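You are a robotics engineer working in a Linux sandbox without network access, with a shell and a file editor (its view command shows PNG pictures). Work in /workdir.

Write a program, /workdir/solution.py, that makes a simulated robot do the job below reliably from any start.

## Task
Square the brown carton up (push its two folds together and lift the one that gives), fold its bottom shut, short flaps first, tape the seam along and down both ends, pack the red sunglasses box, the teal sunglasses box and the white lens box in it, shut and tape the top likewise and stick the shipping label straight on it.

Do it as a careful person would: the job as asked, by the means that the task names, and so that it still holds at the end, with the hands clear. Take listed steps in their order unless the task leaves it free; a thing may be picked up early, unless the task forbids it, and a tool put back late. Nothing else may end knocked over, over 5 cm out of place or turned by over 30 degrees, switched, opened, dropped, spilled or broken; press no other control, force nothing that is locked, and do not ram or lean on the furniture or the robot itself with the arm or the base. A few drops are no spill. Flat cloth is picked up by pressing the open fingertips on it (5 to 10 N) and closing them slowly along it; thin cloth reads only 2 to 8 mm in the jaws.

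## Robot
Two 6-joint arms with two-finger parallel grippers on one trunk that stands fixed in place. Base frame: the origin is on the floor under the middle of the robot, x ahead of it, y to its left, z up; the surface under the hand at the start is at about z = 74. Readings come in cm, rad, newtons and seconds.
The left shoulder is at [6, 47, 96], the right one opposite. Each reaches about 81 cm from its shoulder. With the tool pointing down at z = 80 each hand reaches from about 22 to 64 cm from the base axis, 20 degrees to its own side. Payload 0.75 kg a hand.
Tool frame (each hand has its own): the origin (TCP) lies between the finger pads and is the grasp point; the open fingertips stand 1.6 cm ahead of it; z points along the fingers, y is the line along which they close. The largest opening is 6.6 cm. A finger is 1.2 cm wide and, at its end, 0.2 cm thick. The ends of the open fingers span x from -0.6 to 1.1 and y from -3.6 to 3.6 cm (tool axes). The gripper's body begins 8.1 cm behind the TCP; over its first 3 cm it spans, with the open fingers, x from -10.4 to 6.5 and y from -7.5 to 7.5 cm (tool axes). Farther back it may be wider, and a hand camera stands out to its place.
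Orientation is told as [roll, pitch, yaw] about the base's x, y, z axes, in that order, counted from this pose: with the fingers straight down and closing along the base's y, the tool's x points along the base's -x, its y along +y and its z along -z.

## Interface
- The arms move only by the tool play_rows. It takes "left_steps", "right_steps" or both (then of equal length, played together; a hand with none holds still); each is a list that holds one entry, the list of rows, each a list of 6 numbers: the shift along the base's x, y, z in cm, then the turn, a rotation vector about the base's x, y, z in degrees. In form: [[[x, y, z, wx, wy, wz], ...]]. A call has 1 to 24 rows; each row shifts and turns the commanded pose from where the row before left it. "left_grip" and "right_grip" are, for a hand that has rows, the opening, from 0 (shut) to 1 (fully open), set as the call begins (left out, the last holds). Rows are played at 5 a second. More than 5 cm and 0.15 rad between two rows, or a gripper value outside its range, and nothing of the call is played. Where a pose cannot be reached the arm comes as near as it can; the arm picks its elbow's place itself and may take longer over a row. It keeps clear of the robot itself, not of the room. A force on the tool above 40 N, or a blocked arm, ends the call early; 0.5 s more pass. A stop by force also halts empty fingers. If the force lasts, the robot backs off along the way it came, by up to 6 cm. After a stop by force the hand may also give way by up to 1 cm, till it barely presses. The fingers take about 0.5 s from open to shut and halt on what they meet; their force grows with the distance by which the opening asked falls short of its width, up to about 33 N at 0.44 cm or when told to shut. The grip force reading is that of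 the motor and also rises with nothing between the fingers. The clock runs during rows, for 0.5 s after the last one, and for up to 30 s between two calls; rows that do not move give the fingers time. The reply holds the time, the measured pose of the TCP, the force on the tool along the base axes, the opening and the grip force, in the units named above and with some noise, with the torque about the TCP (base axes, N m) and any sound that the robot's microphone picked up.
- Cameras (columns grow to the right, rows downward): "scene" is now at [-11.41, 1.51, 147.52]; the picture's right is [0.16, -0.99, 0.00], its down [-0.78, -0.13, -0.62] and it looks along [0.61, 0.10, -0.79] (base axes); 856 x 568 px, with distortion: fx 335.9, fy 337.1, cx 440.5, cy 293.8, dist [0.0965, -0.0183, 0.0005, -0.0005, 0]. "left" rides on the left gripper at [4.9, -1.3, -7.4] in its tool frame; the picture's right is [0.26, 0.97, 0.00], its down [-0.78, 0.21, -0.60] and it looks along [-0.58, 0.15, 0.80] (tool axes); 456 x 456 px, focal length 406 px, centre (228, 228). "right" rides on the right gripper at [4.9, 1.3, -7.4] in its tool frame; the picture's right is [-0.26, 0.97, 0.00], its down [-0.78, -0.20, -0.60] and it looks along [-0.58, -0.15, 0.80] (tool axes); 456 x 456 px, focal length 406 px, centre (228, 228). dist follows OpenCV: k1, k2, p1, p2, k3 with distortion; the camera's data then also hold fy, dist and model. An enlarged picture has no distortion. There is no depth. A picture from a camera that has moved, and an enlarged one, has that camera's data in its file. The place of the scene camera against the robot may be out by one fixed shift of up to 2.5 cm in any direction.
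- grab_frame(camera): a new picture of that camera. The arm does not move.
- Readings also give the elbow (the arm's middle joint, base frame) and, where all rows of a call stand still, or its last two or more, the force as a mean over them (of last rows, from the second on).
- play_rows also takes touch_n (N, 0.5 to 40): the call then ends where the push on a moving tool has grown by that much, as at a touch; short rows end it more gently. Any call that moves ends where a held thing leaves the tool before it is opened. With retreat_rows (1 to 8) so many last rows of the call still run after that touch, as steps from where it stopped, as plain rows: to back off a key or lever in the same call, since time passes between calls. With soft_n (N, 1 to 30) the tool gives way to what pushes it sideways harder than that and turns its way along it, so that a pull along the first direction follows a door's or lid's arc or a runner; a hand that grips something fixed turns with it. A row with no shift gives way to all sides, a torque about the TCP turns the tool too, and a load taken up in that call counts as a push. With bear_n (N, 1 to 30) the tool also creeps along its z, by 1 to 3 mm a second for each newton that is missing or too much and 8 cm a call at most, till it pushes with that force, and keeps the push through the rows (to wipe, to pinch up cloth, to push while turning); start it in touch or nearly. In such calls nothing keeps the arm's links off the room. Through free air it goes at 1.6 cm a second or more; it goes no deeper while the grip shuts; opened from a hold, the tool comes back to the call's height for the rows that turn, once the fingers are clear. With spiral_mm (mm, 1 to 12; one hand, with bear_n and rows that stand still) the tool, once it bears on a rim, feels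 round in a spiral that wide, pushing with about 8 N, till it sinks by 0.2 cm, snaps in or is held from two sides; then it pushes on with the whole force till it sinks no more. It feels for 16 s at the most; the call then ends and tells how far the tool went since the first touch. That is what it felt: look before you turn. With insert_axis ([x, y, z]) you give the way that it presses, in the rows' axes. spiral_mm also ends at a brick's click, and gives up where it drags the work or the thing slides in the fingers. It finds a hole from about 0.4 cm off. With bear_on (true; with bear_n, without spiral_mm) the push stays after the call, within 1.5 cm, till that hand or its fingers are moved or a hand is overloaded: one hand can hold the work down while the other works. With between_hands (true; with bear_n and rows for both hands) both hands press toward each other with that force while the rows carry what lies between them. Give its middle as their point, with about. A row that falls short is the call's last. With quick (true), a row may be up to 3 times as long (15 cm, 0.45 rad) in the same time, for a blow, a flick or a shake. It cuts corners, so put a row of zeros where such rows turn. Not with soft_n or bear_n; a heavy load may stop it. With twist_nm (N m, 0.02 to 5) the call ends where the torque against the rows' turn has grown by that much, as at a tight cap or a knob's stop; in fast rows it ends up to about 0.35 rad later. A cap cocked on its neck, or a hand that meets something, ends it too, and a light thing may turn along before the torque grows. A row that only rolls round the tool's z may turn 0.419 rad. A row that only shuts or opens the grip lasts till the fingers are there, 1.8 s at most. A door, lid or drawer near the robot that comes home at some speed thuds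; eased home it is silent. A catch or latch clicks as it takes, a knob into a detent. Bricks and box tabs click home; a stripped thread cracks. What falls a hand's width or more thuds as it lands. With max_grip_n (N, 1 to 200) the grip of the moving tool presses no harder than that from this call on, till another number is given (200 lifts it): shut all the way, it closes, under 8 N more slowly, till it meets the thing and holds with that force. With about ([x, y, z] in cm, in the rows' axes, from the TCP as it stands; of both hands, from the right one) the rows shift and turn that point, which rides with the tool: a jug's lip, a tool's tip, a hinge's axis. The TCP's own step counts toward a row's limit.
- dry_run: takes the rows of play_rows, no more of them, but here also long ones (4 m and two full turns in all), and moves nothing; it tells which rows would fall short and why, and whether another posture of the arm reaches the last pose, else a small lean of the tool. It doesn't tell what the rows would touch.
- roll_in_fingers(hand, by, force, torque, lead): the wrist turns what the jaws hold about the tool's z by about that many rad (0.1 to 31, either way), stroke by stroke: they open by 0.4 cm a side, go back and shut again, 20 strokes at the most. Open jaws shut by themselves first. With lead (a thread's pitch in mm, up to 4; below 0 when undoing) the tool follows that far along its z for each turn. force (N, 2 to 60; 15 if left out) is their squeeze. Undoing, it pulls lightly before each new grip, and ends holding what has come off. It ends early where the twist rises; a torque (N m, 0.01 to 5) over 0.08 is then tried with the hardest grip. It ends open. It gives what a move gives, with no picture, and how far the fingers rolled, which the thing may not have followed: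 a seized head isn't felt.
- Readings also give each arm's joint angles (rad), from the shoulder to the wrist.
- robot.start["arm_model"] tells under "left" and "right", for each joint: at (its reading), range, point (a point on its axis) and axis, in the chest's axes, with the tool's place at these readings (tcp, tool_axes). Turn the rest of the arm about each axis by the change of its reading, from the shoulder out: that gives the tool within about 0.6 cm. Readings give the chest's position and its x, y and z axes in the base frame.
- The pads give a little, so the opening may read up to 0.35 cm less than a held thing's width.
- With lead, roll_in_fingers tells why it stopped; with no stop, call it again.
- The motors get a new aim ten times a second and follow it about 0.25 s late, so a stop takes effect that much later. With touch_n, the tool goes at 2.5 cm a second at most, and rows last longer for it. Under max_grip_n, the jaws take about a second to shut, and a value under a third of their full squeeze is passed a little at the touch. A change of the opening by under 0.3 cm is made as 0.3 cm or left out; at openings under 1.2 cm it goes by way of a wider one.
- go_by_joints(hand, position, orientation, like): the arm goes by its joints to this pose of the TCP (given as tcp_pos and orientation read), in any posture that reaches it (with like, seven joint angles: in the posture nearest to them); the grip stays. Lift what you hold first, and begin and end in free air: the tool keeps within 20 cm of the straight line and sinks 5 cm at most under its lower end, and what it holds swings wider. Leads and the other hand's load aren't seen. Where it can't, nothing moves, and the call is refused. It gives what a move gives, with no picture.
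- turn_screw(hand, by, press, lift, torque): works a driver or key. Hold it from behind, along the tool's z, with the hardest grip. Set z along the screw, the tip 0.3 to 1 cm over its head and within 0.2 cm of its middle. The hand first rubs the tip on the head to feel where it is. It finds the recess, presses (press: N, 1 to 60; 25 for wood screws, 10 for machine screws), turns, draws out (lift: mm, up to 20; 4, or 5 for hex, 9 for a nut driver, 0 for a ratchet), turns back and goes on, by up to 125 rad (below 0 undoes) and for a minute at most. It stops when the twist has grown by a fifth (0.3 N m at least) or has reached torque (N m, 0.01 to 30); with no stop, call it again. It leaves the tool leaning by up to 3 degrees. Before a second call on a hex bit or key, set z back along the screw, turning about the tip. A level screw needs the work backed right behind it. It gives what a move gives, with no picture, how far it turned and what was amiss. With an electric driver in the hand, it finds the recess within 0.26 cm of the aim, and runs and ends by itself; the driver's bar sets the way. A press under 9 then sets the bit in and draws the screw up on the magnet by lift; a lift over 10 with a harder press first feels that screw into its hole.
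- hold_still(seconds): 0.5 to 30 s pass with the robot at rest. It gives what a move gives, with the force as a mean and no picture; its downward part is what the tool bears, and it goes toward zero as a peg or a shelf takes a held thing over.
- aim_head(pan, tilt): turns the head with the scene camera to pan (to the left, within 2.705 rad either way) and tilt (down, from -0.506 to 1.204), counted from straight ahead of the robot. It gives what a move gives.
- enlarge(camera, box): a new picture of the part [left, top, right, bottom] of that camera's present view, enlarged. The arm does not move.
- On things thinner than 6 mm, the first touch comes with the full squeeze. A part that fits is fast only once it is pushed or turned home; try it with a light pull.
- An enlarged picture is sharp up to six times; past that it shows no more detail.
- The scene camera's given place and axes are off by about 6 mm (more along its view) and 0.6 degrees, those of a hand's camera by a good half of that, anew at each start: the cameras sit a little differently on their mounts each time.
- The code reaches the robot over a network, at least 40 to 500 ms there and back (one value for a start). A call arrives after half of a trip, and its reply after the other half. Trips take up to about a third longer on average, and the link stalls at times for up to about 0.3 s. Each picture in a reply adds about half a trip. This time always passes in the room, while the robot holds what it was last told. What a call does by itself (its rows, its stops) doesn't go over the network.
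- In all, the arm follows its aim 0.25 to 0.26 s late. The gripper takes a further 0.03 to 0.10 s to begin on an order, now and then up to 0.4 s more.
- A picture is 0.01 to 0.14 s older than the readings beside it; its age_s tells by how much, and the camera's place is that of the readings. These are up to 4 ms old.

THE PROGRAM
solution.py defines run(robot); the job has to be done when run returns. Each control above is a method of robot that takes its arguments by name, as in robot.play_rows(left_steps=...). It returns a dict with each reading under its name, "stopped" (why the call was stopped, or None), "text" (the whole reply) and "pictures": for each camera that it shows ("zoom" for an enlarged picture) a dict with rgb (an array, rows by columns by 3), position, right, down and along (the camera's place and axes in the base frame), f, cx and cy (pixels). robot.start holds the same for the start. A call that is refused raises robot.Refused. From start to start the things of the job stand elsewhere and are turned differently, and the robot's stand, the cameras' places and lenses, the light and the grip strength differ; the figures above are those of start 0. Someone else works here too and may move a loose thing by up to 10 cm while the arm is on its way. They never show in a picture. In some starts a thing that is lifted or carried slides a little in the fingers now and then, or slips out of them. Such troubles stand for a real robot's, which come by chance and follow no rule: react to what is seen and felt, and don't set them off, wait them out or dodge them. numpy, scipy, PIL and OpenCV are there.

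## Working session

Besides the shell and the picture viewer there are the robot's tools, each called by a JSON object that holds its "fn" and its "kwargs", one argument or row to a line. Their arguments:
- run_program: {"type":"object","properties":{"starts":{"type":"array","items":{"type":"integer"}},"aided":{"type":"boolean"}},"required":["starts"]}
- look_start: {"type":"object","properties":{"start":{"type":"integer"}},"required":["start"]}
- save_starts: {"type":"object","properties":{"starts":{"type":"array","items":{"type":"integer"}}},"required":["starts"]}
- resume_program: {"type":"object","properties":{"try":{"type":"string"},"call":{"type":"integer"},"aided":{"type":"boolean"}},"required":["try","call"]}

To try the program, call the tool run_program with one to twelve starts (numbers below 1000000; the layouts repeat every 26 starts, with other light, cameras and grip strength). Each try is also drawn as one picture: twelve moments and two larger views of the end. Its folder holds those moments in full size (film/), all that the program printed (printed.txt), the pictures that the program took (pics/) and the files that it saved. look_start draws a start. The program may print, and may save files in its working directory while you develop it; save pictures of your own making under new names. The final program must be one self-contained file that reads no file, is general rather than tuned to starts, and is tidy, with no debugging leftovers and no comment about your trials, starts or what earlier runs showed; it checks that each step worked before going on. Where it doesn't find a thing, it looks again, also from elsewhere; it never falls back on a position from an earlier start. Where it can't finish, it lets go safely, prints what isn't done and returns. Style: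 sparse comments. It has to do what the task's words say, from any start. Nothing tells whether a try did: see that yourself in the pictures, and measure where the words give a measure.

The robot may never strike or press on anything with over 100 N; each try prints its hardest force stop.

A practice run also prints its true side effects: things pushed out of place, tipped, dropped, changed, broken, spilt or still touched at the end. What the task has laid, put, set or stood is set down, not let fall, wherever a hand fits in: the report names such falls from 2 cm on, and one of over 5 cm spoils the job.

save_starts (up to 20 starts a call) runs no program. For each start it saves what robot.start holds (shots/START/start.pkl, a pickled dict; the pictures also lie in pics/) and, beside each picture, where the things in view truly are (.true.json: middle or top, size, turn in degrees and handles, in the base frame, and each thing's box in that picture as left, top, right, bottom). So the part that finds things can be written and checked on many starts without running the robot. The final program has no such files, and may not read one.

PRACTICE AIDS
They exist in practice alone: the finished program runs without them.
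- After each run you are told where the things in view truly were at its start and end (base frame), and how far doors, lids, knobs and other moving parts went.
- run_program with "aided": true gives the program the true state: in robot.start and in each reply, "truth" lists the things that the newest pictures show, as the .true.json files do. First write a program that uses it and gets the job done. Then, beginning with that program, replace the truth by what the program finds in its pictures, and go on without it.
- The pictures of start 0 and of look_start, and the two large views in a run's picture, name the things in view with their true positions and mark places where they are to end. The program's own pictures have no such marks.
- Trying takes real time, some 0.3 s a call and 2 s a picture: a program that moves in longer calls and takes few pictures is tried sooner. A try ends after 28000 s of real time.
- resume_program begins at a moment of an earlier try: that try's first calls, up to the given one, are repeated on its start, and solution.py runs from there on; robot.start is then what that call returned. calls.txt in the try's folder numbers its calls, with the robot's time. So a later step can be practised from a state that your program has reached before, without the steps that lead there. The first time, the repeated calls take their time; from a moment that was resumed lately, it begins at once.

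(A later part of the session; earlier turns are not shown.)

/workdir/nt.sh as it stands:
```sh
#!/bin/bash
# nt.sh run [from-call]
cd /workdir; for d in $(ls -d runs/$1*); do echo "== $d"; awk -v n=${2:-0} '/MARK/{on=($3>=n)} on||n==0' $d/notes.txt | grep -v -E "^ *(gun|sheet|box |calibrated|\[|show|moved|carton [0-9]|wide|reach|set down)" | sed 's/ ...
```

{"fn": "run_program", "kwargs": {
  "starts": [0,1,2,3,5,6,7,8]
}}

```text
start 0: the program ran to its end; ended at 2037 s after 948 calls; force stops 0; side effects: none; picture: runs/098_start0/film.png
truly, at the start (base frame, cm): brown carton middle [41.3, -1.8, 74.2], turned -74.0 degrees; red sunglasses box middle [32.8, 24.5, 76.1], turned -107.0 degrees; brown carton inside top [37.0, -3.0, 82.8], turned -74.0 degrees; teal sunglasses box middle [43.3, 33.3, 76.1], turned 93.0 degrees; white lens box middle [50.0, 18.2, 76.0], turned 160.0 degrees; shipping label middle [62.6, 30.6, 81.5], turned -75.0 degrees; brown carton left bottom flap middle [31.7, -0.9, 74.9], turned to 0.0 degrees (shut 90.0, open 0.0); brown carton front bottom flap middle [32.3, -4.4, 74.2], turned to 0.0 degrees (shut 90.0, open 0.0); brown carton left wall middle [40.3, 1.6, 74.9], turned to 2.0 degrees (shut 90.0, open 0.0); brown carton back bottom flap middle [37.0, -20.7, 75.2], turned to 0.0 degrees (shut 90.0, open 0.0); brown carton left top flap middle [48.9, 4.1, 74.9], turned to 0.0 degrees (shut 90.0, open 0.0); brown carton back wall middle [46.0, -18.1, 75.2], turned to 178.0 degrees (shut 90.0, open 0.0); brown carton front top flap middle [50.3, 0.8, 74.2], turned to 0.0 degrees (shut 90.0, open 0.0); label feeder middle [65.1, 31.3, 77.7], turned -75.0 degrees; brown carton back top flap middle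 [55.0, -15.5, 75.2], turned to 0.0 degrees (shut 90.0, open 0.0)
truly, at the end (base frame, cm): white lens box middle [47.0, 32.5, 76.0], turned -169.0 degrees; shipping label middle [59.9, 28.9, 81.2], turned -96.0 degrees; label feeder middle [65.1, 31.3, 77.7], turned -75.0 degrees; red tape gun middle [47.3, -38.0, 76.9], turned -9.0 degrees; brown carton back top flap middle [35.5, -18.6, 84.3], turned to 90.1 degrees (shut 90.0, open 0.0); brown carton back wall middle [32.7, -21.9, 79.2], turned to 90.5 degrees (shut 90.0, open 0.0); brown carton front top flap middle [41.1, -11.9, 84.3], turned to 90.3 degrees (shut 90.0, open 0.0); brown carton right top flap middle [44.2, -20.4, 83.9], turned to 90.0 degrees (shut 90.0, open 0.0); light switch rocker middle [93.5, 45.0, 119.3], turned to 7.0 degrees (shut -7.0, open 7.0)
truly, parts that move: brown carton left bottom flap turns from 90 (shut) to 0 (open) degrees: 0 at the start, -14.8 to 126.8 on the way, 89.7 at the end; brown carton front bottom flap turns from 90 (shut) to 0 (open) degrees: 0 at the start, 0 to 90.3 on the way, 90 at the end; brown carton left wall turns from 90 (shut) to 0 (open) degrees: 2 at the start, 2 to 131.8 on the way, 89.5 at the end; brown carton back bottom flap turns from 90 (shut) to 0 (open) degrees: 0 at the start, -18.5 to 90.3 on the way, 90 at the end; brown carton left top flap turns from 90 (shut) to 0 (open) degrees: 0 at the start, -3.3 to 124.6 on the way, 90 at the end; brown carton back wall turns from 90 (shut) to 0 (open) degrees: 178 at the start, 48.2 to 178 on the way, 90.5 at the end; brown carton front top flap turns from 90 (shut) to 0 (open) degrees: 0 at the start, -5.5 to 90.3 on the way, 90.3 at the end; brown carton back top flap turns from 90 (shut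) to 0 (open) degrees: 0 at the start, -1.7 to 90.3 on the way, 90.1 at the end
stick: stopped in row 8 (left hand): the held thing left the tool; the commanded pose is now the measured one
stick: the label isn't to be seen
stick: the label isn't to be seen
FAILED stick the label on the label isn't to be seen
cpu 84

start 1: the program ran to its end; ended at 2602 s after 1304 calls; force stops 0; side effects: none; picture: runs/098_start1/film.png
truly, at the start (base frame, cm): brown carton middle [34.7, -12.3, 74.2], turned -76.0 degrees; red sunglasses box middle [41.1, 8.3, 76.1], turned 13.0 degrees; brown carton inside top [30.4, -13.4, 82.8], turned -76.0 degrees; teal sunglasses box middle [43.6, 19.9, 76.1], turned 9.0 degrees; white lens box middle [59.5, 5.6, 76.0], turned -164.0 degrees; shipping label middle [58.3, 22.5, 81.5], turned -93.0 degrees; brown carton left wall middle [33.9, -8.9, 74.9], turned to 2.0 degrees (shut 90.0, open 0.0); brown carton left bottom flap middle [25.2, -11.1, 74.9], turned to 0.0 degrees (shut 90.0, open 0.0); brown carton front bottom flap middle [25.6, -14.6, 74.2], turned to 0.0 degrees (shut 90.0, open 0.0); brown carton left top flap middle [42.6, -6.7, 74.9], turned to 0.0 degrees (shut 90.0, open 0.0); brown carton back wall middle [39.0, -28.7, 75.2], turned to 178.0 degrees (shut 90.0, open 0.0); brown carton back bottom flap middle [29.9, -31.1, 75.2], turned to 0.0 degrees (shut 90.0, open 0.0); brown carton front top flap middle [43.8, -10.0, 74.2], turned to 0.0 degrees (shut 90.0, open 0.0); brown carton back top flap middle [48.1, -26.4, 75.2], turned to 0.0 degrees (shut 90.0, open 0.0); label feeder middle [60.9, 22.4, 77.7], turned -93.0 degrees
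truly, at the end (base frame, cm): brown carton middle [42.7, -6.5, 79.2], turned -38.0 degrees; red sunglasses box middle [36.8, -7.8, 76.8], turned 145.0 degrees; brown carton inside top [37.3, -13.3, 74.8], turned -38.0 degrees; teal sunglasses box middle [31.4, -14.9, 76.8], turned -35.0 degrees; white lens box middle [30.0, 28.0, 76.0], turned 172.0 degrees; shipping label middle [34.5, -16.3, 84.6], turned -127.0 degrees; red tape gun middle [48.2, -52.6, 76.9], turned 21.0 degrees; brown carton back top flap middle [34.7, -16.7, 84.3], turned to 89.7 degrees (shut 90.0, open 0.0); brown carton back wall middle [32.0, -20.1, 79.2], turned to 90.2 degrees (shut 90.0, open 0.0); brown carton right top flap middle [43.5, -18.2, 83.9], turned to 89.9 degrees (shut 90.0, open 0.0)
truly, parts that move: brown carton left wall turns from 90 (shut) to 0 (open) degrees: 2 at the start, 2 to 132.5 on the way, 89.8 at the end; brown carton left bottom flap turns from 90 (shut) to 0 (open) degrees: 0 at the start, -14.1 to 125.5 on the way, 89.7 at the end; brown carton front bottom flap turns from 90 (shut) to 0 (open) degrees: 0 at the start, 0 to 90.3 on the way, 90 at the end; brown carton left top flap turns from 90 (shut) to 0 (open) degrees: 0 at the start, -4.7 to 124.7 on the way, 89.9 at the end; brown carton back wall turns from 90 (shut) to 0 (open) degrees: 178 at the start, 47.5 to 178 on the way, 90.2 at the end; brown carton back bottom flap turns from 90 (shut) to 0 (open) degrees: 0 at the start, -29.7 to 90.3 on the way, 90 at the end; brown carton front top flap turns from 90 (shut) to 0 (open) degrees: 0 at the start, -5.7 to 90.3 on the way, 90.2 at the end; brown carton back top flap turns from 90 (shut) to 0 (open) degrees: 0 at the start, -2.5 to 90.3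 on the way, 89.7 at the end
prepare: the red box isn't where it was
stand: the fingers have missed a flap
tape: the seam runs out of reach
tape: the roller has left the top
tape: the roller has left the top
DONE
cpu 106

start 2: the program ran to its end; ended at 2172 s after 997 calls; force stops 0; side effects: none; picture: runs/098_start2/film.png
truly, at the start (base frame, cm): red sunglasses box middle [45.2, 10.1, 76.1], turned 15.0 degrees; brown carton inside top [47.2, -18.4, 82.8], turned -101.0 degrees; teal sunglasses box middle [38.7, 22.8, 76.1], turned 147.0 degrees; white lens box middle [49.7, -1.1, 76.0], turned 169.0 degrees; shipping label middle [64.7, 10.0, 81.5], turned -74.0 degrees; brown carton back bottom flap middle [39.2, -34.2, 75.2], turned to 0.0 degrees (shut 90.0, open 0.0); brown carton back wall middle [48.4, -35.9, 75.2], turned to 178.0 degrees (shut 90.0, open 0.0); brown carton front bottom flap middle [42.4, -17.5, 74.2], turned to 0.0 degrees (shut 90.0, open 0.0); brown carton left bottom flap middle [43.4, -14.1, 74.9], turned to 0.0 degrees (shut 90.0, open 0.0); brown carton right bottom flap middle [38.9, -37.7, 74.5], turned to -0.0 degrees (shut 90.0, open 0.0); brown carton left wall middle [52.2, -15.8, 74.9], turned to 2.0 degrees (shut 90.0, open 0.0); brown carton back top flap middle [57.6, -37.7, 75.2], turned to 0.0 degrees (shut 90.0, open 0.0); brown carton front top flap middle [60.8, -21.0, 74.2], turned to 0.0 degrees (shut 90.0, open 0.0); brown carton left top flap middle [61.1, -17.5, 74.9], turned to 0.0 degrees (shut 90.0, open 0.0); red tape gun middle [47.7, -55.5, 76.9], turned 5.0 degrees; carton leaflet middle [79.6, -33.8, 87.3], turned -94.0 degrees
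truly, at the end (base frame, cm): brown carton middle [43.2, -7.2, 79.2], turned -42.0 degrees; red sunglasses box middle [38.1, -8.6, 76.8], turned -43.0 degrees; brown carton inside top [37.4, -13.7, 74.8], turned -42.0 degrees; teal sunglasses box middle [31.6, -14.6, 76.8], turned 141.0 degrees; white lens box middle [29.6, 19.3, 76.0], turned 147.0 degrees; shipping label middle [64.3, 8.5, 81.5], turned -86.0 degrees; label feeder middle [67.0, 10.5, 77.7], turned -76.0 degrees; brown carton front top flap middle [40.3, -10.5, 84.3], turned to 90.3 degrees (shut 90.0, open 0.0); brown carton front bottom flap middle [40.3, -10.5, 74.2], turned to 90.0 degrees (shut 90.0, open 0.0); brown carton left top flap middle [31.6, -8.5, 83.9], turned to 90.0 degrees (shut 90.0, open 0.0); brown carton left bottom flap middle [31.6, -8.5, 74.5], turned to 89.7 degrees (shut 90.0, open 0.0); brown carton left wall middle [28.4, -5.6, 79.2], turned to 89.7 degrees (shut 90.0, open 0.0); brown carton right top flap middle [43.3, -19.0, 83.9], turned to 90.0 degrees (shut 90.0, open 0.0); brown carton right bottom flap middle [43.3, -19.0, 74.5], turned to 89.7 degrees (shut 90.0, open 0.0); brown carton right wall middle [46.5, -21.9, 79.2], turned to 89.7 degrees (shut 90.0, open 0.0); brown carton back top flap middle [34.6, -17.0, 84.3], turned to 90.1 degrees (shut 90.0, open 0.0)
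truly, parts that move: brown carton back bottom flap turns from 90 (shut) to 0 (open) degrees: 0 at the start, -10.3 to 90.3 on the way, 90 at the end; brown carton back wall turns from 90 (shut) to 0 (open) degrees: 178 at the start, 47.2 to 178 on the way, 90.3 at the end; brown carton front bottom flap turns from 90 (shut) to 0 (open) degrees: 0 at the start, 0 to 90.3 on the way, 90 at the end; brown carton left bottom flap turns from 90 (shut) to 0 (open) degrees: 0 at the start, -14.4 to 126.1 on the way, 89.7 at the end; brown carton right bottom flap turns from 90 (shut) to 0 (open) degrees: -0 at the start, -3.7 to 126.7 on the way, 89.7 at the end; brown carton left wall turns from 90 (shut) to 0 (open) degrees: 2 at the start, 2 to 132.8 on the way, 89.7 at the end; brown carton back top flap turns from 90 (shut) to 0 (open) degrees: 0 at the start, -0.4 to 90.3 on the way, 90.1 at the end; brown carton front top flap turns from 90 (shut) to 0 (open) degrees: 0 at the start, -5.8 to 90.3 on the way, 90.3 at the end
stick: stopped in row 9 (left hand): the held thing left the tool; the commanded pose is now the measured one
stick: stopped in row 6 (left hand): the held thing left the tool; the commanded pose is now the measured one
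stick: stopped in row 5 (left hand): the held thing left the tool; the commanded pose is now the measured one
FAILED stick the label on stopped in row 5 (left hand): the held thing left the tool; the commanded pose is now the measured one
cpu 86

start 3: the program ran to its end; ended at 1991 s after 1012 calls; force stops 0; side effects: none; picture: runs/098_start3/film.png
truly, at the start (base frame, cm): brown carton middle [36.1, -19.7, 74.2], turned -96.0 degrees; red sunglasses box middle [41.6, 1.4, 76.1], turned -11.0 degrees; brown carton inside top [31.7, -19.2, 82.8], turned -96.0 degrees; teal sunglasses box middle [32.8, 22.2, 76.1], turned 84.0 degrees; white lens box middle [60.5, -5.2, 76.0], turned 81.0 degrees; shipping label middle [50.1, 18.3, 81.5], turned -101.0 degrees; brown carton left wall middle [36.5, -16.2, 74.9], turned to 2.0 degrees (shut 90.0, open 0.0); brown carton left top flap middle [45.4, -17.2, 74.9], turned to 0.0 degrees (shut 90.0, open 0.0); brown carton left bottom flap middle [27.6, -15.2, 74.9], turned to 0.0 degrees (shut 90.0, open 0.0); brown carton front top flap middle [45.4, -20.7, 74.2], turned to 0.0 degrees (shut 90.0, open 0.0); brown carton front bottom flap middle [26.8, -18.6, 74.2], turned to 0.0 degrees (shut 90.0, open 0.0); brown carton back wall middle [34.2, -36.6, 75.2], turned to 178.0 degrees (shut 90.0, open 0.0); brown carton back top flap middle [43.6, -37.6, 75.2], turned to 0.0 degrees (shut 90.0, open 0.0); brown carton back bottom flap middle [24.9, -35.5, 75.2], turned to 0.0 degrees (shut 90.0, open 0.0); label feeder middle [52.7, 17.8, 77.7], turned -101.0 degrees; carton leaflet middle [76.3, -23.7, 87.3], turned -88.0 degrees
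truly, at the end (base frame, cm): brown carton middle [33.5, -23.1, 87.6], turned -36.0 degrees; red sunglasses box middle [50.3, 31.5, 76.1], turned 2.0 degrees; brown carton inside top [38.6, -16.0, 92.1], turned -36.0 degrees; teal sunglasses box middle [30.0, 31.3, 76.1], turned 3.0 degrees; white lens box middle [27.2, 19.8, 76.0], turned 116.0 degrees; shipping label middle [50.1, 18.3, 81.5], turned -101.0 degrees; brown carton right bottom flap middle [45.2, -20.7, 92.3], turned to 90.0 degrees (shut 90.0, open 0.0); brown carton right wall middle [48.6, -23.3, 87.6], turned to 88.6 degrees (shut 90.0, open 0.0); red tape gun middle [65.4, -40.0, 78.9], turned 95.0 degrees; brown carton front bottom flap middle [36.0, -19.6, 92.7], turned to 90.0 degrees (shut 90.0, open 0.0); brown carton right top flap middle [48.5, -23.2, 78.7], turned to 1.3 degrees (shut 90.0, open 0.0); brown carton back bottom flap middle [41.4, -12.7, 92.7], turned to 90.3 degrees (shut 90.0, open 0.0); carton leaflet middle [76.9, -23.6, 87.3], turned -87.0 degrees; brown carton back wall middle [44.0, -9.2, 87.6], turned to 91.4 degrees (shut 90.0, open 0.0); brown carton left bottom flap middle [32.3, -11.6, 92.3], turned to 90.0 degrees (shut 90.0, open 0.0); brown carton front top flap middle [33.5, -23.1, 78.3], turned to 0.4 degrees (shut 90.0, open 0.0)
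truly, parts that move: brown carton left wall turns from 90 (shut) to 0 (open) degrees: 2 at the start, 2 to 130.1 on the way, 88.6 at the end; brown carton left top flap turns from 90 (shut) to 0 (open) degrees: 0 at the start, -1.5 to 0.1 on the way, -0.5 at the end; brown carton left bottom flap turns from 90 (shut) to 0 (open) degrees: 0 at the start, -12.4 to 126.6 on the way, 90 at the end; brown carton front top flap turns from 90 (shut) to 0 (open) degrees: 0 at the start, -3.8 to 4 on the way, 0.4 at the end; brown carton front bottom flap turns from 90 (shut) to 0 (open) degrees: 0 at the start, -1.8 to 90.3 on the way, 90 at the end; brown carton back wall turns from 90 (shut) to 0 (open) degrees: 178 at the start, 49.9 to 178 on the way, 91.4 at the end; brown carton back top flap turns from 90 (shut) to 0 (open) degrees: 0 at the start, -4.2 to 6 on the way, 1.6 at the end; brown carton back bottom flap turns from 90 (shut) to 0 (open) degrees: 0 at the start, -16.5 to 90.3 on the way, 90.3 at the end
prepare: the red box isn't where it was
prepare: a pose is out of reach
stand: the fingers have missed a flap
tape: the seam runs out of reach
tape: stopped in row 13 (right hand): the held thing left the tool; the commanded pose is now the measured one
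tape: the tape gun isn't to be seen
FAILED tape the bottom the tape gun isn't to be seen
cpu 94

start 5: the program ran to its end; ended at 675 s after 306 calls; force stops 0; side effects: parcel is still touched; picture: runs/098_start5/film.png
truly, at the start (base frame, cm): brown carton middle [49.9, -6.0, 74.2], turned -90.0 degrees; red sunglasses box middle [38.6, 12.4, 76.1], turned -156.0 degrees; brown carton inside top [45.4, -6.0, 82.8], turned -90.0 degrees; teal sunglasses box middle [40.8, 28.2, 76.1], turned 39.0 degrees; white lens box middle [66.0, 11.1, 76.0], turned -141.0 degrees; shipping label middle [65.9, 24.0, 81.5], turned -90.0 degrees; brown carton left bottom flap middle [40.9, -2.5, 74.9], turned to 0.0 degrees (shut 90.0, open 0.0); brown carton front bottom flap middle [40.5, -6.0, 74.2], turned to 0.0 degrees (shut 90.0, open 0.0); brown carton left wall middle [49.9, -2.5, 74.9], turned to 2.0 degrees (shut 90.0, open 0.0); brown carton back bottom flap middle [40.5, -23.0, 75.2], turned to 0.0 degrees (shut 90.0, open 0.0); brown carton right bottom flap middle [40.9, -26.5, 74.5], turned to -0.0 degrees (shut 90.0, open 0.0); label feeder middle [68.5, 24.0, 77.7], turned -90.0 degrees; brown carton back wall middle [49.9, -23.0, 75.2], turned to 178.0 degrees (shut 90.0, open 0.0); brown carton left top flap middle [58.9, -2.5, 74.9], turned to 0.0 degrees (shut 90.0, open 0.0); brown carton front top flap middle [59.3, -6.0, 74.2], turned to 0.0 degrees (shut 90.0, open 0.0); brown carton back top flap middle [59.3, -23.0, 75.2], turned to 0.0 degrees (shut 90.0, open 0.0)
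truly, at the end (base frame, cm): brown carton middle [49.6, 1.0, 74.2], turned -83.0 degrees; red sunglasses box middle [39.7, 41.3, 76.1], turned 179.0 degrees; brown carton inside top [45.2, 0.5, 82.8], turned -83.0 degrees; teal sunglasses box middle [40.8, 28.2, 76.1], turned 39.0 degrees; white lens box middle [56.1, 41.6, 76.0], turned -100.0 degrees; shipping label middle [65.9, 24.0, 81.5], turned -90.0 degrees; brown carton back bottom flap middle [42.2, -16.8, 76.7], turned to -0.0 degrees (shut 90.0, open 0.0); brown carton left wall middle [49.2, 4.6, 75.6], turned to 7.1 degrees (shut 90.0, open 0.0); brown carton left bottom flap middle [40.3, 3.5, 75.6], turned to -0.2 degrees (shut 90.0, open 0.0); brown carton right bottom flap middle [43.0, -20.4, 75.3], turned to 0.6 degrees (shut 90.0, open 0.0); brown carton front bottom flap middle [40.3, -0.1, 74.2], turned to 0.8 degrees (shut 90.0, open 0.0); brown carton back wall middle [51.5, -15.8, 76.7], turned to 172.9 degrees (shut 90.0, open 0.0); brown carton left top flap middle [58.1, 5.6, 75.7], turned to -0.9 degrees (shut 90.0, open 0.0); brown carton front top flap middle [58.9, 2.1, 74.2], turned to 0.9 degrees (shut 90.0, open 0.0); brown carton back top flap middle [60.9, -14.7, 76.7], turned to -0.8 degrees (shut 90.0, open 0.0); label feeder middle [68.5, 24.0, 77.7], turned -90.0 degrees
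truly, parts that move: brown carton left bottom flap turns from 90 (shut) to 0 (open) degrees: 0 at the start, -0.3 to 0.1 on the way, -0.2 at the end; brown carton front bottom flap turns from 90 (shut) to 0 (open) degrees: 0 at the start, 0 to 1.1 on the way, 0.8 at the end; brown carton left wall turns from 90 (shut) to 0 (open) degrees: 2 at the start, 2 to 91.2 on the way, 7.1 at the end; brown carton back bottom flap turns from 90 (shut) to 0 (open) degrees: 0 at the start, -12.8 to 5.7 on the way, -0 at the end; brown carton right bottom flap turns from 90 (shut) to 0 (open) degrees: -0 at the start, -2.6 to 3.6 on the way, 0.6 at the end; brown carton back wall turns from 90 (shut) to 0 (open) degrees: 178 at the start, 88.8 to 178 on the way, 172.9 at the end; brown carton left top flap turns from 90 (shut) to 0 (open) degrees: 0 at the start, -1.6 to 0.1 on the way, -0.9 at the end; brown carton front top flap turns from 90 (shut) to 0 (open) degrees: 0 at the start, 0 to 3.1 on the way, 0.9 at the end
stand: the fingers have missed a flap
stand: stopped in row 6 (left hand): the arm was blocked; the commanded pose is now the measured one
stand: the fingers have missed a flap
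FAILED square the carton up the fingers have missed a flap
cpu 37

start 6: the program ran to its end; ended at 3090 s after 1478 calls; force stops 0; side effects: none; picture: runs/098_start6/film.png
truly, at the start (base frame, cm): red sunglasses box middle [35.3, 15.3, 76.1], turned -17.0 degrees; brown carton inside top [29.2, -7.0, 82.8], turned -94.0 degrees; teal sunglasses box middle [34.1, 31.2, 76.1], turned 171.0 degrees; white lens box middle [56.8, 9.3, 76.0], turned 125.0 degrees; shipping label middle [56.7, 26.7, 81.5], turned -102.0 degrees; brown carton left wall middle [33.9, -3.8, 74.9], turned to 2.0 degrees (shut 90.0, open 0.0); brown carton left top flap middle [42.9, -4.4, 74.9], turned to 0.0 degrees (shut 90.0, open 0.0); brown carton front top flap middle [43.0, -8.0, 74.2], turned to 0.0 degrees (shut 90.0, open 0.0); brown carton left bottom flap middle [25.0, -3.2, 74.9], turned to 0.0 degrees (shut 90.0, open 0.0); brown carton front bottom flap middle [24.3, -6.7, 74.2], turned to 0.0 degrees (shut 90.0, open 0.0); brown carton back wall middle [32.5, -24.3, 75.2], turned to 178.0 degrees (shut 90.0, open 0.0); brown carton back top flap middle [41.9, -24.9, 75.2], turned to 0.0 degrees (shut 90.0, open 0.0); brown carton back bottom flap middle [23.2, -23.6, 75.2], turned to 0.0 degrees (shut 90.0, open 0.0); label feeder middle [59.2, 26.2, 77.7], turned -102.0 degrees; carton leaflet middle [75.2, -10.9, 87.3], turned -84.0 degrees
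truly, at the end (base frame, cm): brown carton middle [44.1, -7.2, 79.2], turned -41.0 degrees; red sunglasses box middle [38.5, -7.9, 76.8], turned 139.0 degrees; teal sunglasses box middle [32.4, -14.9, 76.8], turned 143.0 degrees; white lens box middle [60.4, 7.5, 76.0], turned 122.0 degrees; shipping label middle [35.8, -16.5, 84.5], turned -130.0 degrees; red tape gun middle [52.0, -40.5, 76.9], turned 30.0 degrees; brown carton back top flap middle [35.6, -17.1, 84.3], turned to 90.2 degrees (shut 90.0, open 0.0); brown carton back wall middle [32.7, -20.4, 79.2], turned to 90.5 degrees (shut 90.0, open 0.0); brown carton right top flap middle [44.3, -19.0, 83.9], turned to 89.9 degrees (shut 90.0, open 0.0)
truly, parts that move: brown carton left wall turns from 90 (shut) to 0 (open) degrees: 2 at the start, 2 to 131.2 on the way, 89.5 at the end; brown carton left top flap turns from 90 (shut) to 0 (open) degrees: 0 at the start, -2.7 to 124.6 on the way, 89.9 at the end; brown carton front top flap turns from 90 (shut) to 0 (open) degrees: 0 at the start, -3.2 to 90.3 on the way, 90.2 at the end; brown carton left bottom flap turns from 90 (shut) to 0 (open) degrees: 0 at the start, -14.8 to 126.3 on the way, 89.7 at the end; brown carton front bottom flap turns from 90 (shut) to 0 (open) degrees: 0 at the start, 0 to 90.3 on the way, 90 at the end; brown carton back wall turns from 90 (shut) to 0 (open) degrees: 178 at the start, 48.8 to 178 on the way, 90.5 at the end; brown carton back top flap turns from 90 (shut) to 0 (open) degrees: 0 at the start, -3.1 to 90.3 on the way, 90.2 at the end; brown carton back bottom flap turns from 90 (shut) to 0 (open) degrees: 0 at the start, -10.6 to 90.3 on the way, 90 at the end
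prepare: the white box isn't where it was
stand: a pose is out of reach
stand: the fingers have missed a flap
DONE
cpu 128

start 7: the program ran to its end; ended at 2564 s after 1175 calls; force stops 1, the hardest at 40 N; side effects: none; picture: runs/098_start7/film.png
truly, at the start (base frame, cm): red sunglasses box middle [37.7, 12.0, 76.1], turned -19.0 degrees; brown carton inside top [41.2, -7.4, 82.8], turned -114.0 degrees; teal sunglasses box middle [42.5, 31.5, 76.1], turned -176.0 degrees; white lens box middle [57.3, 9.9, 76.0], turned -144.0 degrees; shipping label middle [60.6, 25.6, 81.5], turned -78.0 degrees; brown carton front bottom flap middle [36.6, -5.4, 74.2], turned to 0.0 degrees (shut 90.0, open 0.0); brown carton left bottom flap middle [38.4, -2.4, 74.9], turned to 0.0 degrees (shut 90.0, open 0.0); brown carton back bottom flap middle [29.8, -21.0, 75.2], turned to 0.0 degrees (shut 90.0, open 0.0); brown carton left wall middle [46.7, -6.0, 74.9], turned to 2.0 degrees (shut 90.0, open 0.0); brown carton back wall middle [38.4, -24.8, 75.2], turned to 178.0 degrees (shut 90.0, open 0.0); brown carton left top flap middle [54.9, -9.7, 74.9], turned to 0.0 degrees (shut 90.0, open 0.0); brown carton front top flap middle [53.8, -13.0, 74.2], turned to 0.0 degrees (shut 90.0, open 0.0); brown carton back top flap middle [46.9, -28.6, 75.2], turned to 0.0 degrees (shut 90.0, open 0.0); label feeder middle [63.1, 26.2, 77.7], turned -78.0 degrees
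truly, at the end (base frame, cm): brown carton middle [42.6, -7.0, 79.2], turned -38.0 degrees; red sunglasses box middle [37.2, -7.9, 76.8], turned 143.0 degrees; brown carton inside top [37.2, -13.8, 74.8], turned -38.0 degrees; teal sunglasses box middle [31.3, -15.5, 76.8], turned 146.0 degrees; white lens box middle [52.6, 41.6, 76.0], turned -161.0 degrees; shipping label middle [35.1, -17.4, 84.5], turned -129.0 degrees; red tape gun middle [48.4, -46.0, 76.9], turned 25.0 degrees; brown carton back top flap middle [34.6, -17.3, 84.3], turned to 90.1 degrees (shut 90.0, open 0.0); brown carton back wall middle [31.9, -20.7, 79.2], turned to 90.4 degrees (shut 90.0, open 0.0); brown carton right top flap middle [43.4, -18.7, 83.9], turned to 89.9 degrees (shut 90.0, open 0.0)
truly, parts that move: brown carton front bottom flap turns from 90 (shut) to 0 (open) degrees: 0 at the start, -2.8 to 90.3 on the way, 90 at the end; brown carton left bottom flap turns from 90 (shut) to 0 (open) degrees: 0 at the start, -11.6 to 125.8 on the way, 89.7 at the end; brown carton back bottom flap turns from 90 (shut) to 0 (open) degrees: 0 at the start, -36.4 to 90.3 on the way, 90 at the end; brown carton left wall turns from 90 (shut) to 0 (open) degrees: 2 at the start, 2 to 131.4 on the way, 89.6 at the end; brown carton back wall turns from 90 (shut) to 0 (open) degrees: 178 at the start, 48.6 to 178 on the way, 90.4 at the end; brown carton left top flap turns from 90 (shut) to 0 (open) degrees: 0 at the start, -4.8 to 124.6 on the way, 89.9 at the end; brown carton front top flap turns from 90 (shut) to 0 (open) degrees: 0 at the start, -5.6 to 90.3 on the way, 90.2 at the end; brown carton back top flap turns from 90 (shut) to 0 (open) degrees: 0 at the start, -3 to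 90.3 on the way, 90.1 at the end
prepare: the red box isn't where it was
stand: stopped in row 5 (right hand): the force on the tool passed its limit at 40 N (the readings are from after the stop); the commanded pose is now the measured one
fill: a pose is out of reach
DONE
cpu 101

start 8: the program ran to its end; ended at 308 s after 140 calls; force stops 0; side effects: none; picture: runs/098_start8/film.png
truly, at the start (base frame, cm): brown carton middle [34.6, -18.1, 74.2], turned -81.0 degrees; red sunglasses box middle [54.0, 15.4, 76.1], turned 93.0 degrees; brown carton inside top [30.2, -18.8, 82.8], turned -81.0 degrees; teal sunglasses box middle [35.2, 6.8, 76.1], turned -70.0 degrees; white lens box middle [50.8, 1.2, 76.0], turned -177.0 degrees; shipping label middle [63.0, 13.2, 81.5], turned -93.0 degrees; brown carton back top flap middle [46.6, -33.3, 75.2], turned to 0.0 degrees (shut 90.0, open 0.0); brown carton back wall middle [37.3, -34.8, 75.2], turned to 178.0 degrees (shut 90.0, open 0.0); brown carton front top flap middle [43.8, -16.5, 74.2], turned to 0.0 degrees (shut 90.0, open 0.0); brown carton left top flap middle [42.9, -13.1, 74.9], turned to 0.0 degrees (shut 90.0, open 0.0); brown carton left wall middle [34.0, -14.6, 74.9], turned to 2.0 degrees (shut 90.0, open 0.0); brown carton back bottom flap middle [28.1, -36.3, 75.2], turned to 0.0 degrees (shut 90.0, open 0.0); brown carton front bottom flap middle [25.3, -19.6, 74.2], turned to 0.0 degrees (shut 90.0, open 0.0); brown carton left bottom flap middle [25.1, -16.0, 74.9], turned to 0.0 degrees (shut 90.0, open 0.0); carton leaflet middle [77.4, -37.8, 87.3], turned -91.0 degrees; red tape gun middle [46.5, -63.6, 76.9], turned 18.0 degrees
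truly, at the end (base frame, cm): brown carton middle [34.6, -18.1, 74.2], turned -81.0 degrees; red sunglasses box middle [54.0, 15.3, 76.1], turned 93.0 degrees; brown carton inside top [30.2, -18.8, 82.8], turned -81.0 degrees; teal sunglasses box middle [35.2, 6.8, 76.1], turned -70.0 degrees; white lens box middle [50.8, 1.2, 76.0], turned -177.0 degrees; shipping label middle [63.0, 13.2, 81.5], turned -93.0 degrees; label feeder middle [65.6, 13.1, 77.7], turned -93.0 degrees; brown carton left top flap middle [42.9, -13.1, 74.9], turned to 0.0 degrees (shut 90.0, open 0.0); brown carton front top flap middle [43.8, -16.5, 74.2], turned to 0.0 degrees (shut 90.0, open 0.0); brown carton back bottom flap middle [28.1, -36.3, 75.2], turned to 0.0 degrees (shut 90.0, open 0.0); brown carton left wall middle [34.0, -14.6, 74.9], turned to 2.0 degrees (shut 90.0, open 0.0); brown carton back wall middle [37.3, -34.8, 75.2], turned to 178.0 degrees (shut 90.0, open 0.0); red tape gun middle [46.5, -63.6, 76.9], turned 18.0 degrees; brown carton back top flap middle [46.6, -33.3, 75.2], turned to 0.0 degrees (shut 90.0, open 0.0); brown carton left bottom flap middle [25.1, -16.0, 74.9], turned to 0.0 degrees (shut 90.0, open 0.0)
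truly, parts that move: brown carton back top flap turns from 90 (shut) to 0 (open) degrees: 0 at the start, 0 to 0 on the way, 0 at the end; brown carton back wall turns from 90 (shut) to 0 (open) degrees: 178 at the start, 178 to 178 on the way, 178 at the end; brown carton front top flap turns from 90 (shut) to 0 (open) degrees: 0 at the start, 0 to 0 on the way, 0 at the end; brown carton left top flap turns from 90 (shut) to 0 (open) degrees: 0 at the start, 0 to 0 on the way, 0 at the end; brown carton left wall turns from 90 (shut) to 0 (open) degrees: 2 at the start, 2 to 2 on the way, 2 at the end; brown carton back bottom flap turns from 90 (shut) to 0 (open) degrees: 0 at the start, 0 to 0 on the way, 0 at the end; brown carton front bottom flap turns from 90 (shut) to 0 (open) degrees: 0 at the start, 0 to 0 on the way, 0 at the end; brown carton left bottom flap turns from 90 (shut) to 0 (open) degrees: 0 at the start, 0 to 0 on the way, 0 at the end
prepare: the red box isn't where it was
prepare: the red box isn't where it was
prepare: the red box isn't where it was
FAILED make room for the work the red box isn't where it was
cpu 17
```

```bash
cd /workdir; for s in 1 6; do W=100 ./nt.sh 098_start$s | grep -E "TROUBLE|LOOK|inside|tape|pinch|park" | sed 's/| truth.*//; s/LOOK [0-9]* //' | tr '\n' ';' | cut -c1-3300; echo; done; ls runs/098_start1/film
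```

```text
@80 lies [35.2 -12.9 -76.7 2 0 0 0 0] ; park teal left [0 0 -1] [34.5 36.25 76.1] 0;@112 lies [35.2 -12.9 -76.8 2 0 0 0 0] ; park red left [0 0 -1] [55.5 36.25 76.1] 0; TROUBLE 129 the red box isn't where it was;@134 lies [35.3 -12.8 -76.7 2 0 0 0 0] ; park red left [0 0 -1] [55.5 36.25 76.1] 0;@164 lies [35.2 -12.8 -76.8 2 0 0 0 0] ; park white left [0.63 -0.13 -0.77] [30 27.25 76] 0;@202 lies [35.2 -12.8 -76.6 2 0 0 0 0] ;@226 lies [40.1 -8.8 -74.5 2 0 0 0 0] ;@239 lies [40.3 -8.2 -74.9 2 0 0 0 0] ; pinch [0.0]; TROUBLE 285 the fingers have missed a flap;@295 lies [41.7 -8.8 -72.5 2 0 0 0 0] ;@360 lies [41 -8 -73.5 14.7 0 0 0 0] ; pinch [0.35];@413 z88 [39.6 -1.8 -74.8 35.1 -1.4 3.7 -0 -6.9] ;@419 z88 [39.6 -2 -74.7 35.3 0.4 2.6 0.3 -9.8] ; pinch [0.24, 0.27];@438 z88 [37.6 -15 -37.9 90.6 2.5 -3.2 0.8 -9.8] ;@452 z88 [37.4 -15 -37.3 88.4 48.7 52.9 2.5 -8.4] ;@467 z88 [37 -14.6 -37.8 88.3 74.8 77.4 3.2 -9.7] ; pinch [0.27];@491 z88 [36.5 -14.8 -37.3 89.4 82.9 89.7 1.1 39.8] ; pinch [0.24];@513 z88 [35.1 -14.3 -42.7 90.4 86.5 87.8 46.2 33.6] ;@529 z88 [35.4 -13.8 -42.7 89.1 86.4 86.4 52 52.5] ;@533 z88 [35.5 -13.9 -42.7 89.5 84.3 88.4 53.5 52.4] ; tape [0 0 0 0 0 0 0 0 0 0 0 0 0 0]; TROUBLE 644 the seam runs out of reach;@661 z88 [35.5 -14.1 -42.1 89.5 90 90 90 90] ; tape [1 1 1 1 1 1 1 1 1 1 1 1 1 1 1 1];@667 z88 [35.5 -14.1 -42.4 89.5 90 90 90 90] ;@693 z88 [48.8 -4.4 -41.7 89.5 90 90 90 90] ;@718 lies [43.9 -11.3 -41.1 90 0 0 0 0] ; pinch [0.38];@736 z79 [38.9 -16.5 -35.1 90 4.2 -0.9 0.5 -0.7] ;@741 z79 [38.7 -16.5 -35.5 90 5 -1.9 2.3 -0.7] ; pinch [0.24, 0.24];@758 z79 [35.1 0.4 -57.8 90 1.8 0.6 1.1 -1.6] ;@790 z79 [34.2 2.1 -56.8 90 4.9 -1.1 1.6 -0.7] ; pinch [0.27, 0.27];@808 z79 [36 -0.6 -58 90 2.2 -2.9 1.4 -0] ; inside {'red': 48.25, 'teal': 0.0, 'white':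 15.75};@838 z79 [34.7 1 -59 90 2 -0.9 1.5 -3.2] ; inside {'red': 40.5, 'teal': 32.5, 'white': 45.0};@847 z79 [34.7 1 -58.1 90 3 -2.7 1.5 -0.6] ; pinch [0.27, 0.27];@865 z79 [38 -15.4 -37.5 90 2.4 -1.3 0.1 -0.7] ;@879 z79 [37.5 -15.1 -37.3 90 49.5 49.4 2.2 -0.8] ;@894 z79 [37.5 -15.3 -37.6 90 76.5 77.1 3.3 -1.8] ; pinch [0.24];@918 z79 [36.7 -15.7 -37.5 90 85.3 84.4 0.6 39.3] ; pinch [0.27];@940 z79 [36 -15.5 -41.2 90 86.2 89.4 45.1 38.4] ;@956 z79 [35.9 -15.4 -41.4 90 84.5 87.3 54.3 54.5] ;@960 z79 [36 -15.4 -41.3 90 83.3 88 52.2 55.2] ; tape [0 0 0 0 0 0 0 0 0 0 0 0 0 0];@1087 z79 [36.2 -14.9 -38 90 90 90 90 90] ; tape [1 1 1 1 1 1 1 1 1 1 1 1 1 1 0 1]; TROUBLE 1150 the roller has left the top;@1167 z79 [36.6 -14.1 -37.2 90 90 90 90 90] ; tape [1 1 1 1 1 1 1 1 1 1 1 1 1 1 0 1]; TROUBLE 1224 the roller has left the top;@1240 z79 [36.6 -13.2 -38.2 90 90 90 90 90] ; tape [1 1 1 1 1 1 1 1 1 1 1 1 1 1 1 1];@1247 z79 [36.6 -13.2 -38.7 90 90 90 90 90] ;@1281 z79 [36.6 -13 -38.6 90 90 90 90 90] ;

@82 lies [34.4 -7 -93.6 2 0 0 0 0] ; park red left [0 0 -1] [31.25 41.5 76.1] 0;@111 lies [34.5 -7 -93.2 2 0 0 0 0] ; park white left [0.34 -0 -0.94] [49.25 41.5 76] 270; TROUBLE 128 the white box isn't where it was;@132 lies [34.4 -7.1 -93.7 2 0 0 0 0] ;@156 lies [38.3 -2.4 -78.5 2 0 0 0 0] ;@180 lies [38.6 -1.1 -77.1 2 0 0 0 0] ;@204 lies [39.5 -0 -76.7 2 0 0 0 0] ;@217 lies [39.5 -0 -76.8 2 0 0 0 0] ; TROUBLE 260 a pose is out of reach;@271 lies [38.3 -1.6 -77.9 26.9 0 0 0 0] ; pinch [0.0]; TROUBLE 299 the fingers have missed a flap;@309 lies [39.9 -1.1 -76.7 12.3 0 0 0 0] ;@336 lies [40.4 -0.8 -74.8 2 0 0 0 0] ;@417 lies [42.2 1.7 -66.9 2 0 0 0 0] ;@501 lies [42.1 3.4 -63 2 0 0 0 0] ; pinch [0.39];@565 z88 [39.4 -3.7 -59.8 40.5 -3.2 2.5 0.4 -1.1] ;@569 z88 [39.3 -3.6 -59.4 40.2 0.3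 3.4 1.5 -1.7] ; pinch [0.25, 0.28];@589 z88 [37.8 -14.9 -37.7 89.6 2.4 -5.2 2.3 -2.8] ;@603 z88 [37.6 -14.9 -38 88.6 53.9 53.2 3 -2.8] ;@618 z88 [37 -14.5 -37.9 87.1 80.3 76.9 3.4 -2.4] ; pinch [0.25];@641 z88 [36.6 -14.8 -37.6 88.2 82.4 90.4 3.9 39.5] ; pinch [0.25];@663 z88 [35.8 -14.1 -42.2 88.8 87 88.9 43.6 37.7] ;@677 z88 [36.1 -13.7 -42.7 88.9 83.9 88.2 52 54.6] ;@680 z88 [36.1 -13.7 -42.2 88.4 86.2 87.4 50.8 54] ; tape [0 0 0 0 0 0 0 0 0 0 0 0 0 0];@799 z88 [35.9 -14.1 -41.3 88.4 90 90 90 90] ; tape [1 1 1 1 1 1 1 1 1 1 1 1 1 1 0 0];@919 z88 [36.2 -14.3 -40.6 88.4 90 90 90 90] ; tape [1 1 1 1 1 1 1 1 1 1 1 1 1 1 0 0];@1043 z88 [36.4 -14.6 -40.9 88.4 90 90 90 90] ; tape [1 1 1 1 1 1 1 1 1 1 1 1 1 1 1 1];@1051 z88 [36.4 -14.5 -39.7 88.4 90 90 90 90] ;@1076 lies [44.2 -11.2 -41.7 90 0 0 0 0] ; pinch [0.42];@1093 z79 [33.9 -1.5 -60.4 90 0.7 -0.3 2.3 -1.4] ;@1098 z79 [33.8 -1.3 -61.5 90 2.1 -1.7 2.3 -0.3] ;@1128 z79 [32.7 0.5 -59.8 90 2.3 -1.6 3 -1.6] ; inside {'red': 45.25, 'teal': 0.0, 'white': 10.5};@1158 z79 [31.8 1.8 -62.7 90 3.8 -3 0.5 -1.9] ; pinch [0.25, 0.25];@1176 z79 [32.9 -1.3 -59.6 90 2.5 -2.7 1 -0.6] ; inside {'red': 40.75, 'teal': 16.25, 'white': 52.75};@1184 z79 [32.8 -1 -60.2 90 4.6 -5 0.7 -0.8] ; pinch [0.25, 0.25];@1201 z79 [38.7 -14.3 -42.3 90 0.2 -5.6 -1.9 1.8] ;@1215 z79 [38.4 -14.5 -42.2 90 42.2 49 1 -1.8] ;@1230 z79 [37.9 -14.3 -43.2 90 72.3 75.7 2.6 -4.9] ; pinch [0.25];@1254 z79 [37.4 -14.4 -43.7 90 85.9 83.9 1.6 41] ; pinch [0.25];@1276 z79 [37.1 -14.4 -46.4 90 84.4 90 43.7 38.1] ;@1292 z79 [37.1 -14.1 -46.9 90 84.7 85.7 48.8 53.5] ;@1296 z79 [37.2 -14.3 -46.4 90 86.7 89.3 54.1 54.7] ; tape [0 0 0 0 0 0 0 0 0 0 0 0 0 0];@1419 z79 [37.7 -13.6 -40.9 90 90 90 90 90] ; tape [1 1 1 1 1 1 1 1 1 1 1 1 1 1 1 1];@1428 z79 [37.7 -13.6 -40.5 90 90 90 90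 90] ;@1459 z79 [37.6 -13.4 -40.4 90 90 90 90 90] ;

00_0s.png
01_94s.png
02_244s.png
03_360s.png
04_495s.png
05_763s.png
06_1159s.png
07_1434s.png
08_1657s.png
09_2014s.png
10_2500s.png
11_2602s.png
```

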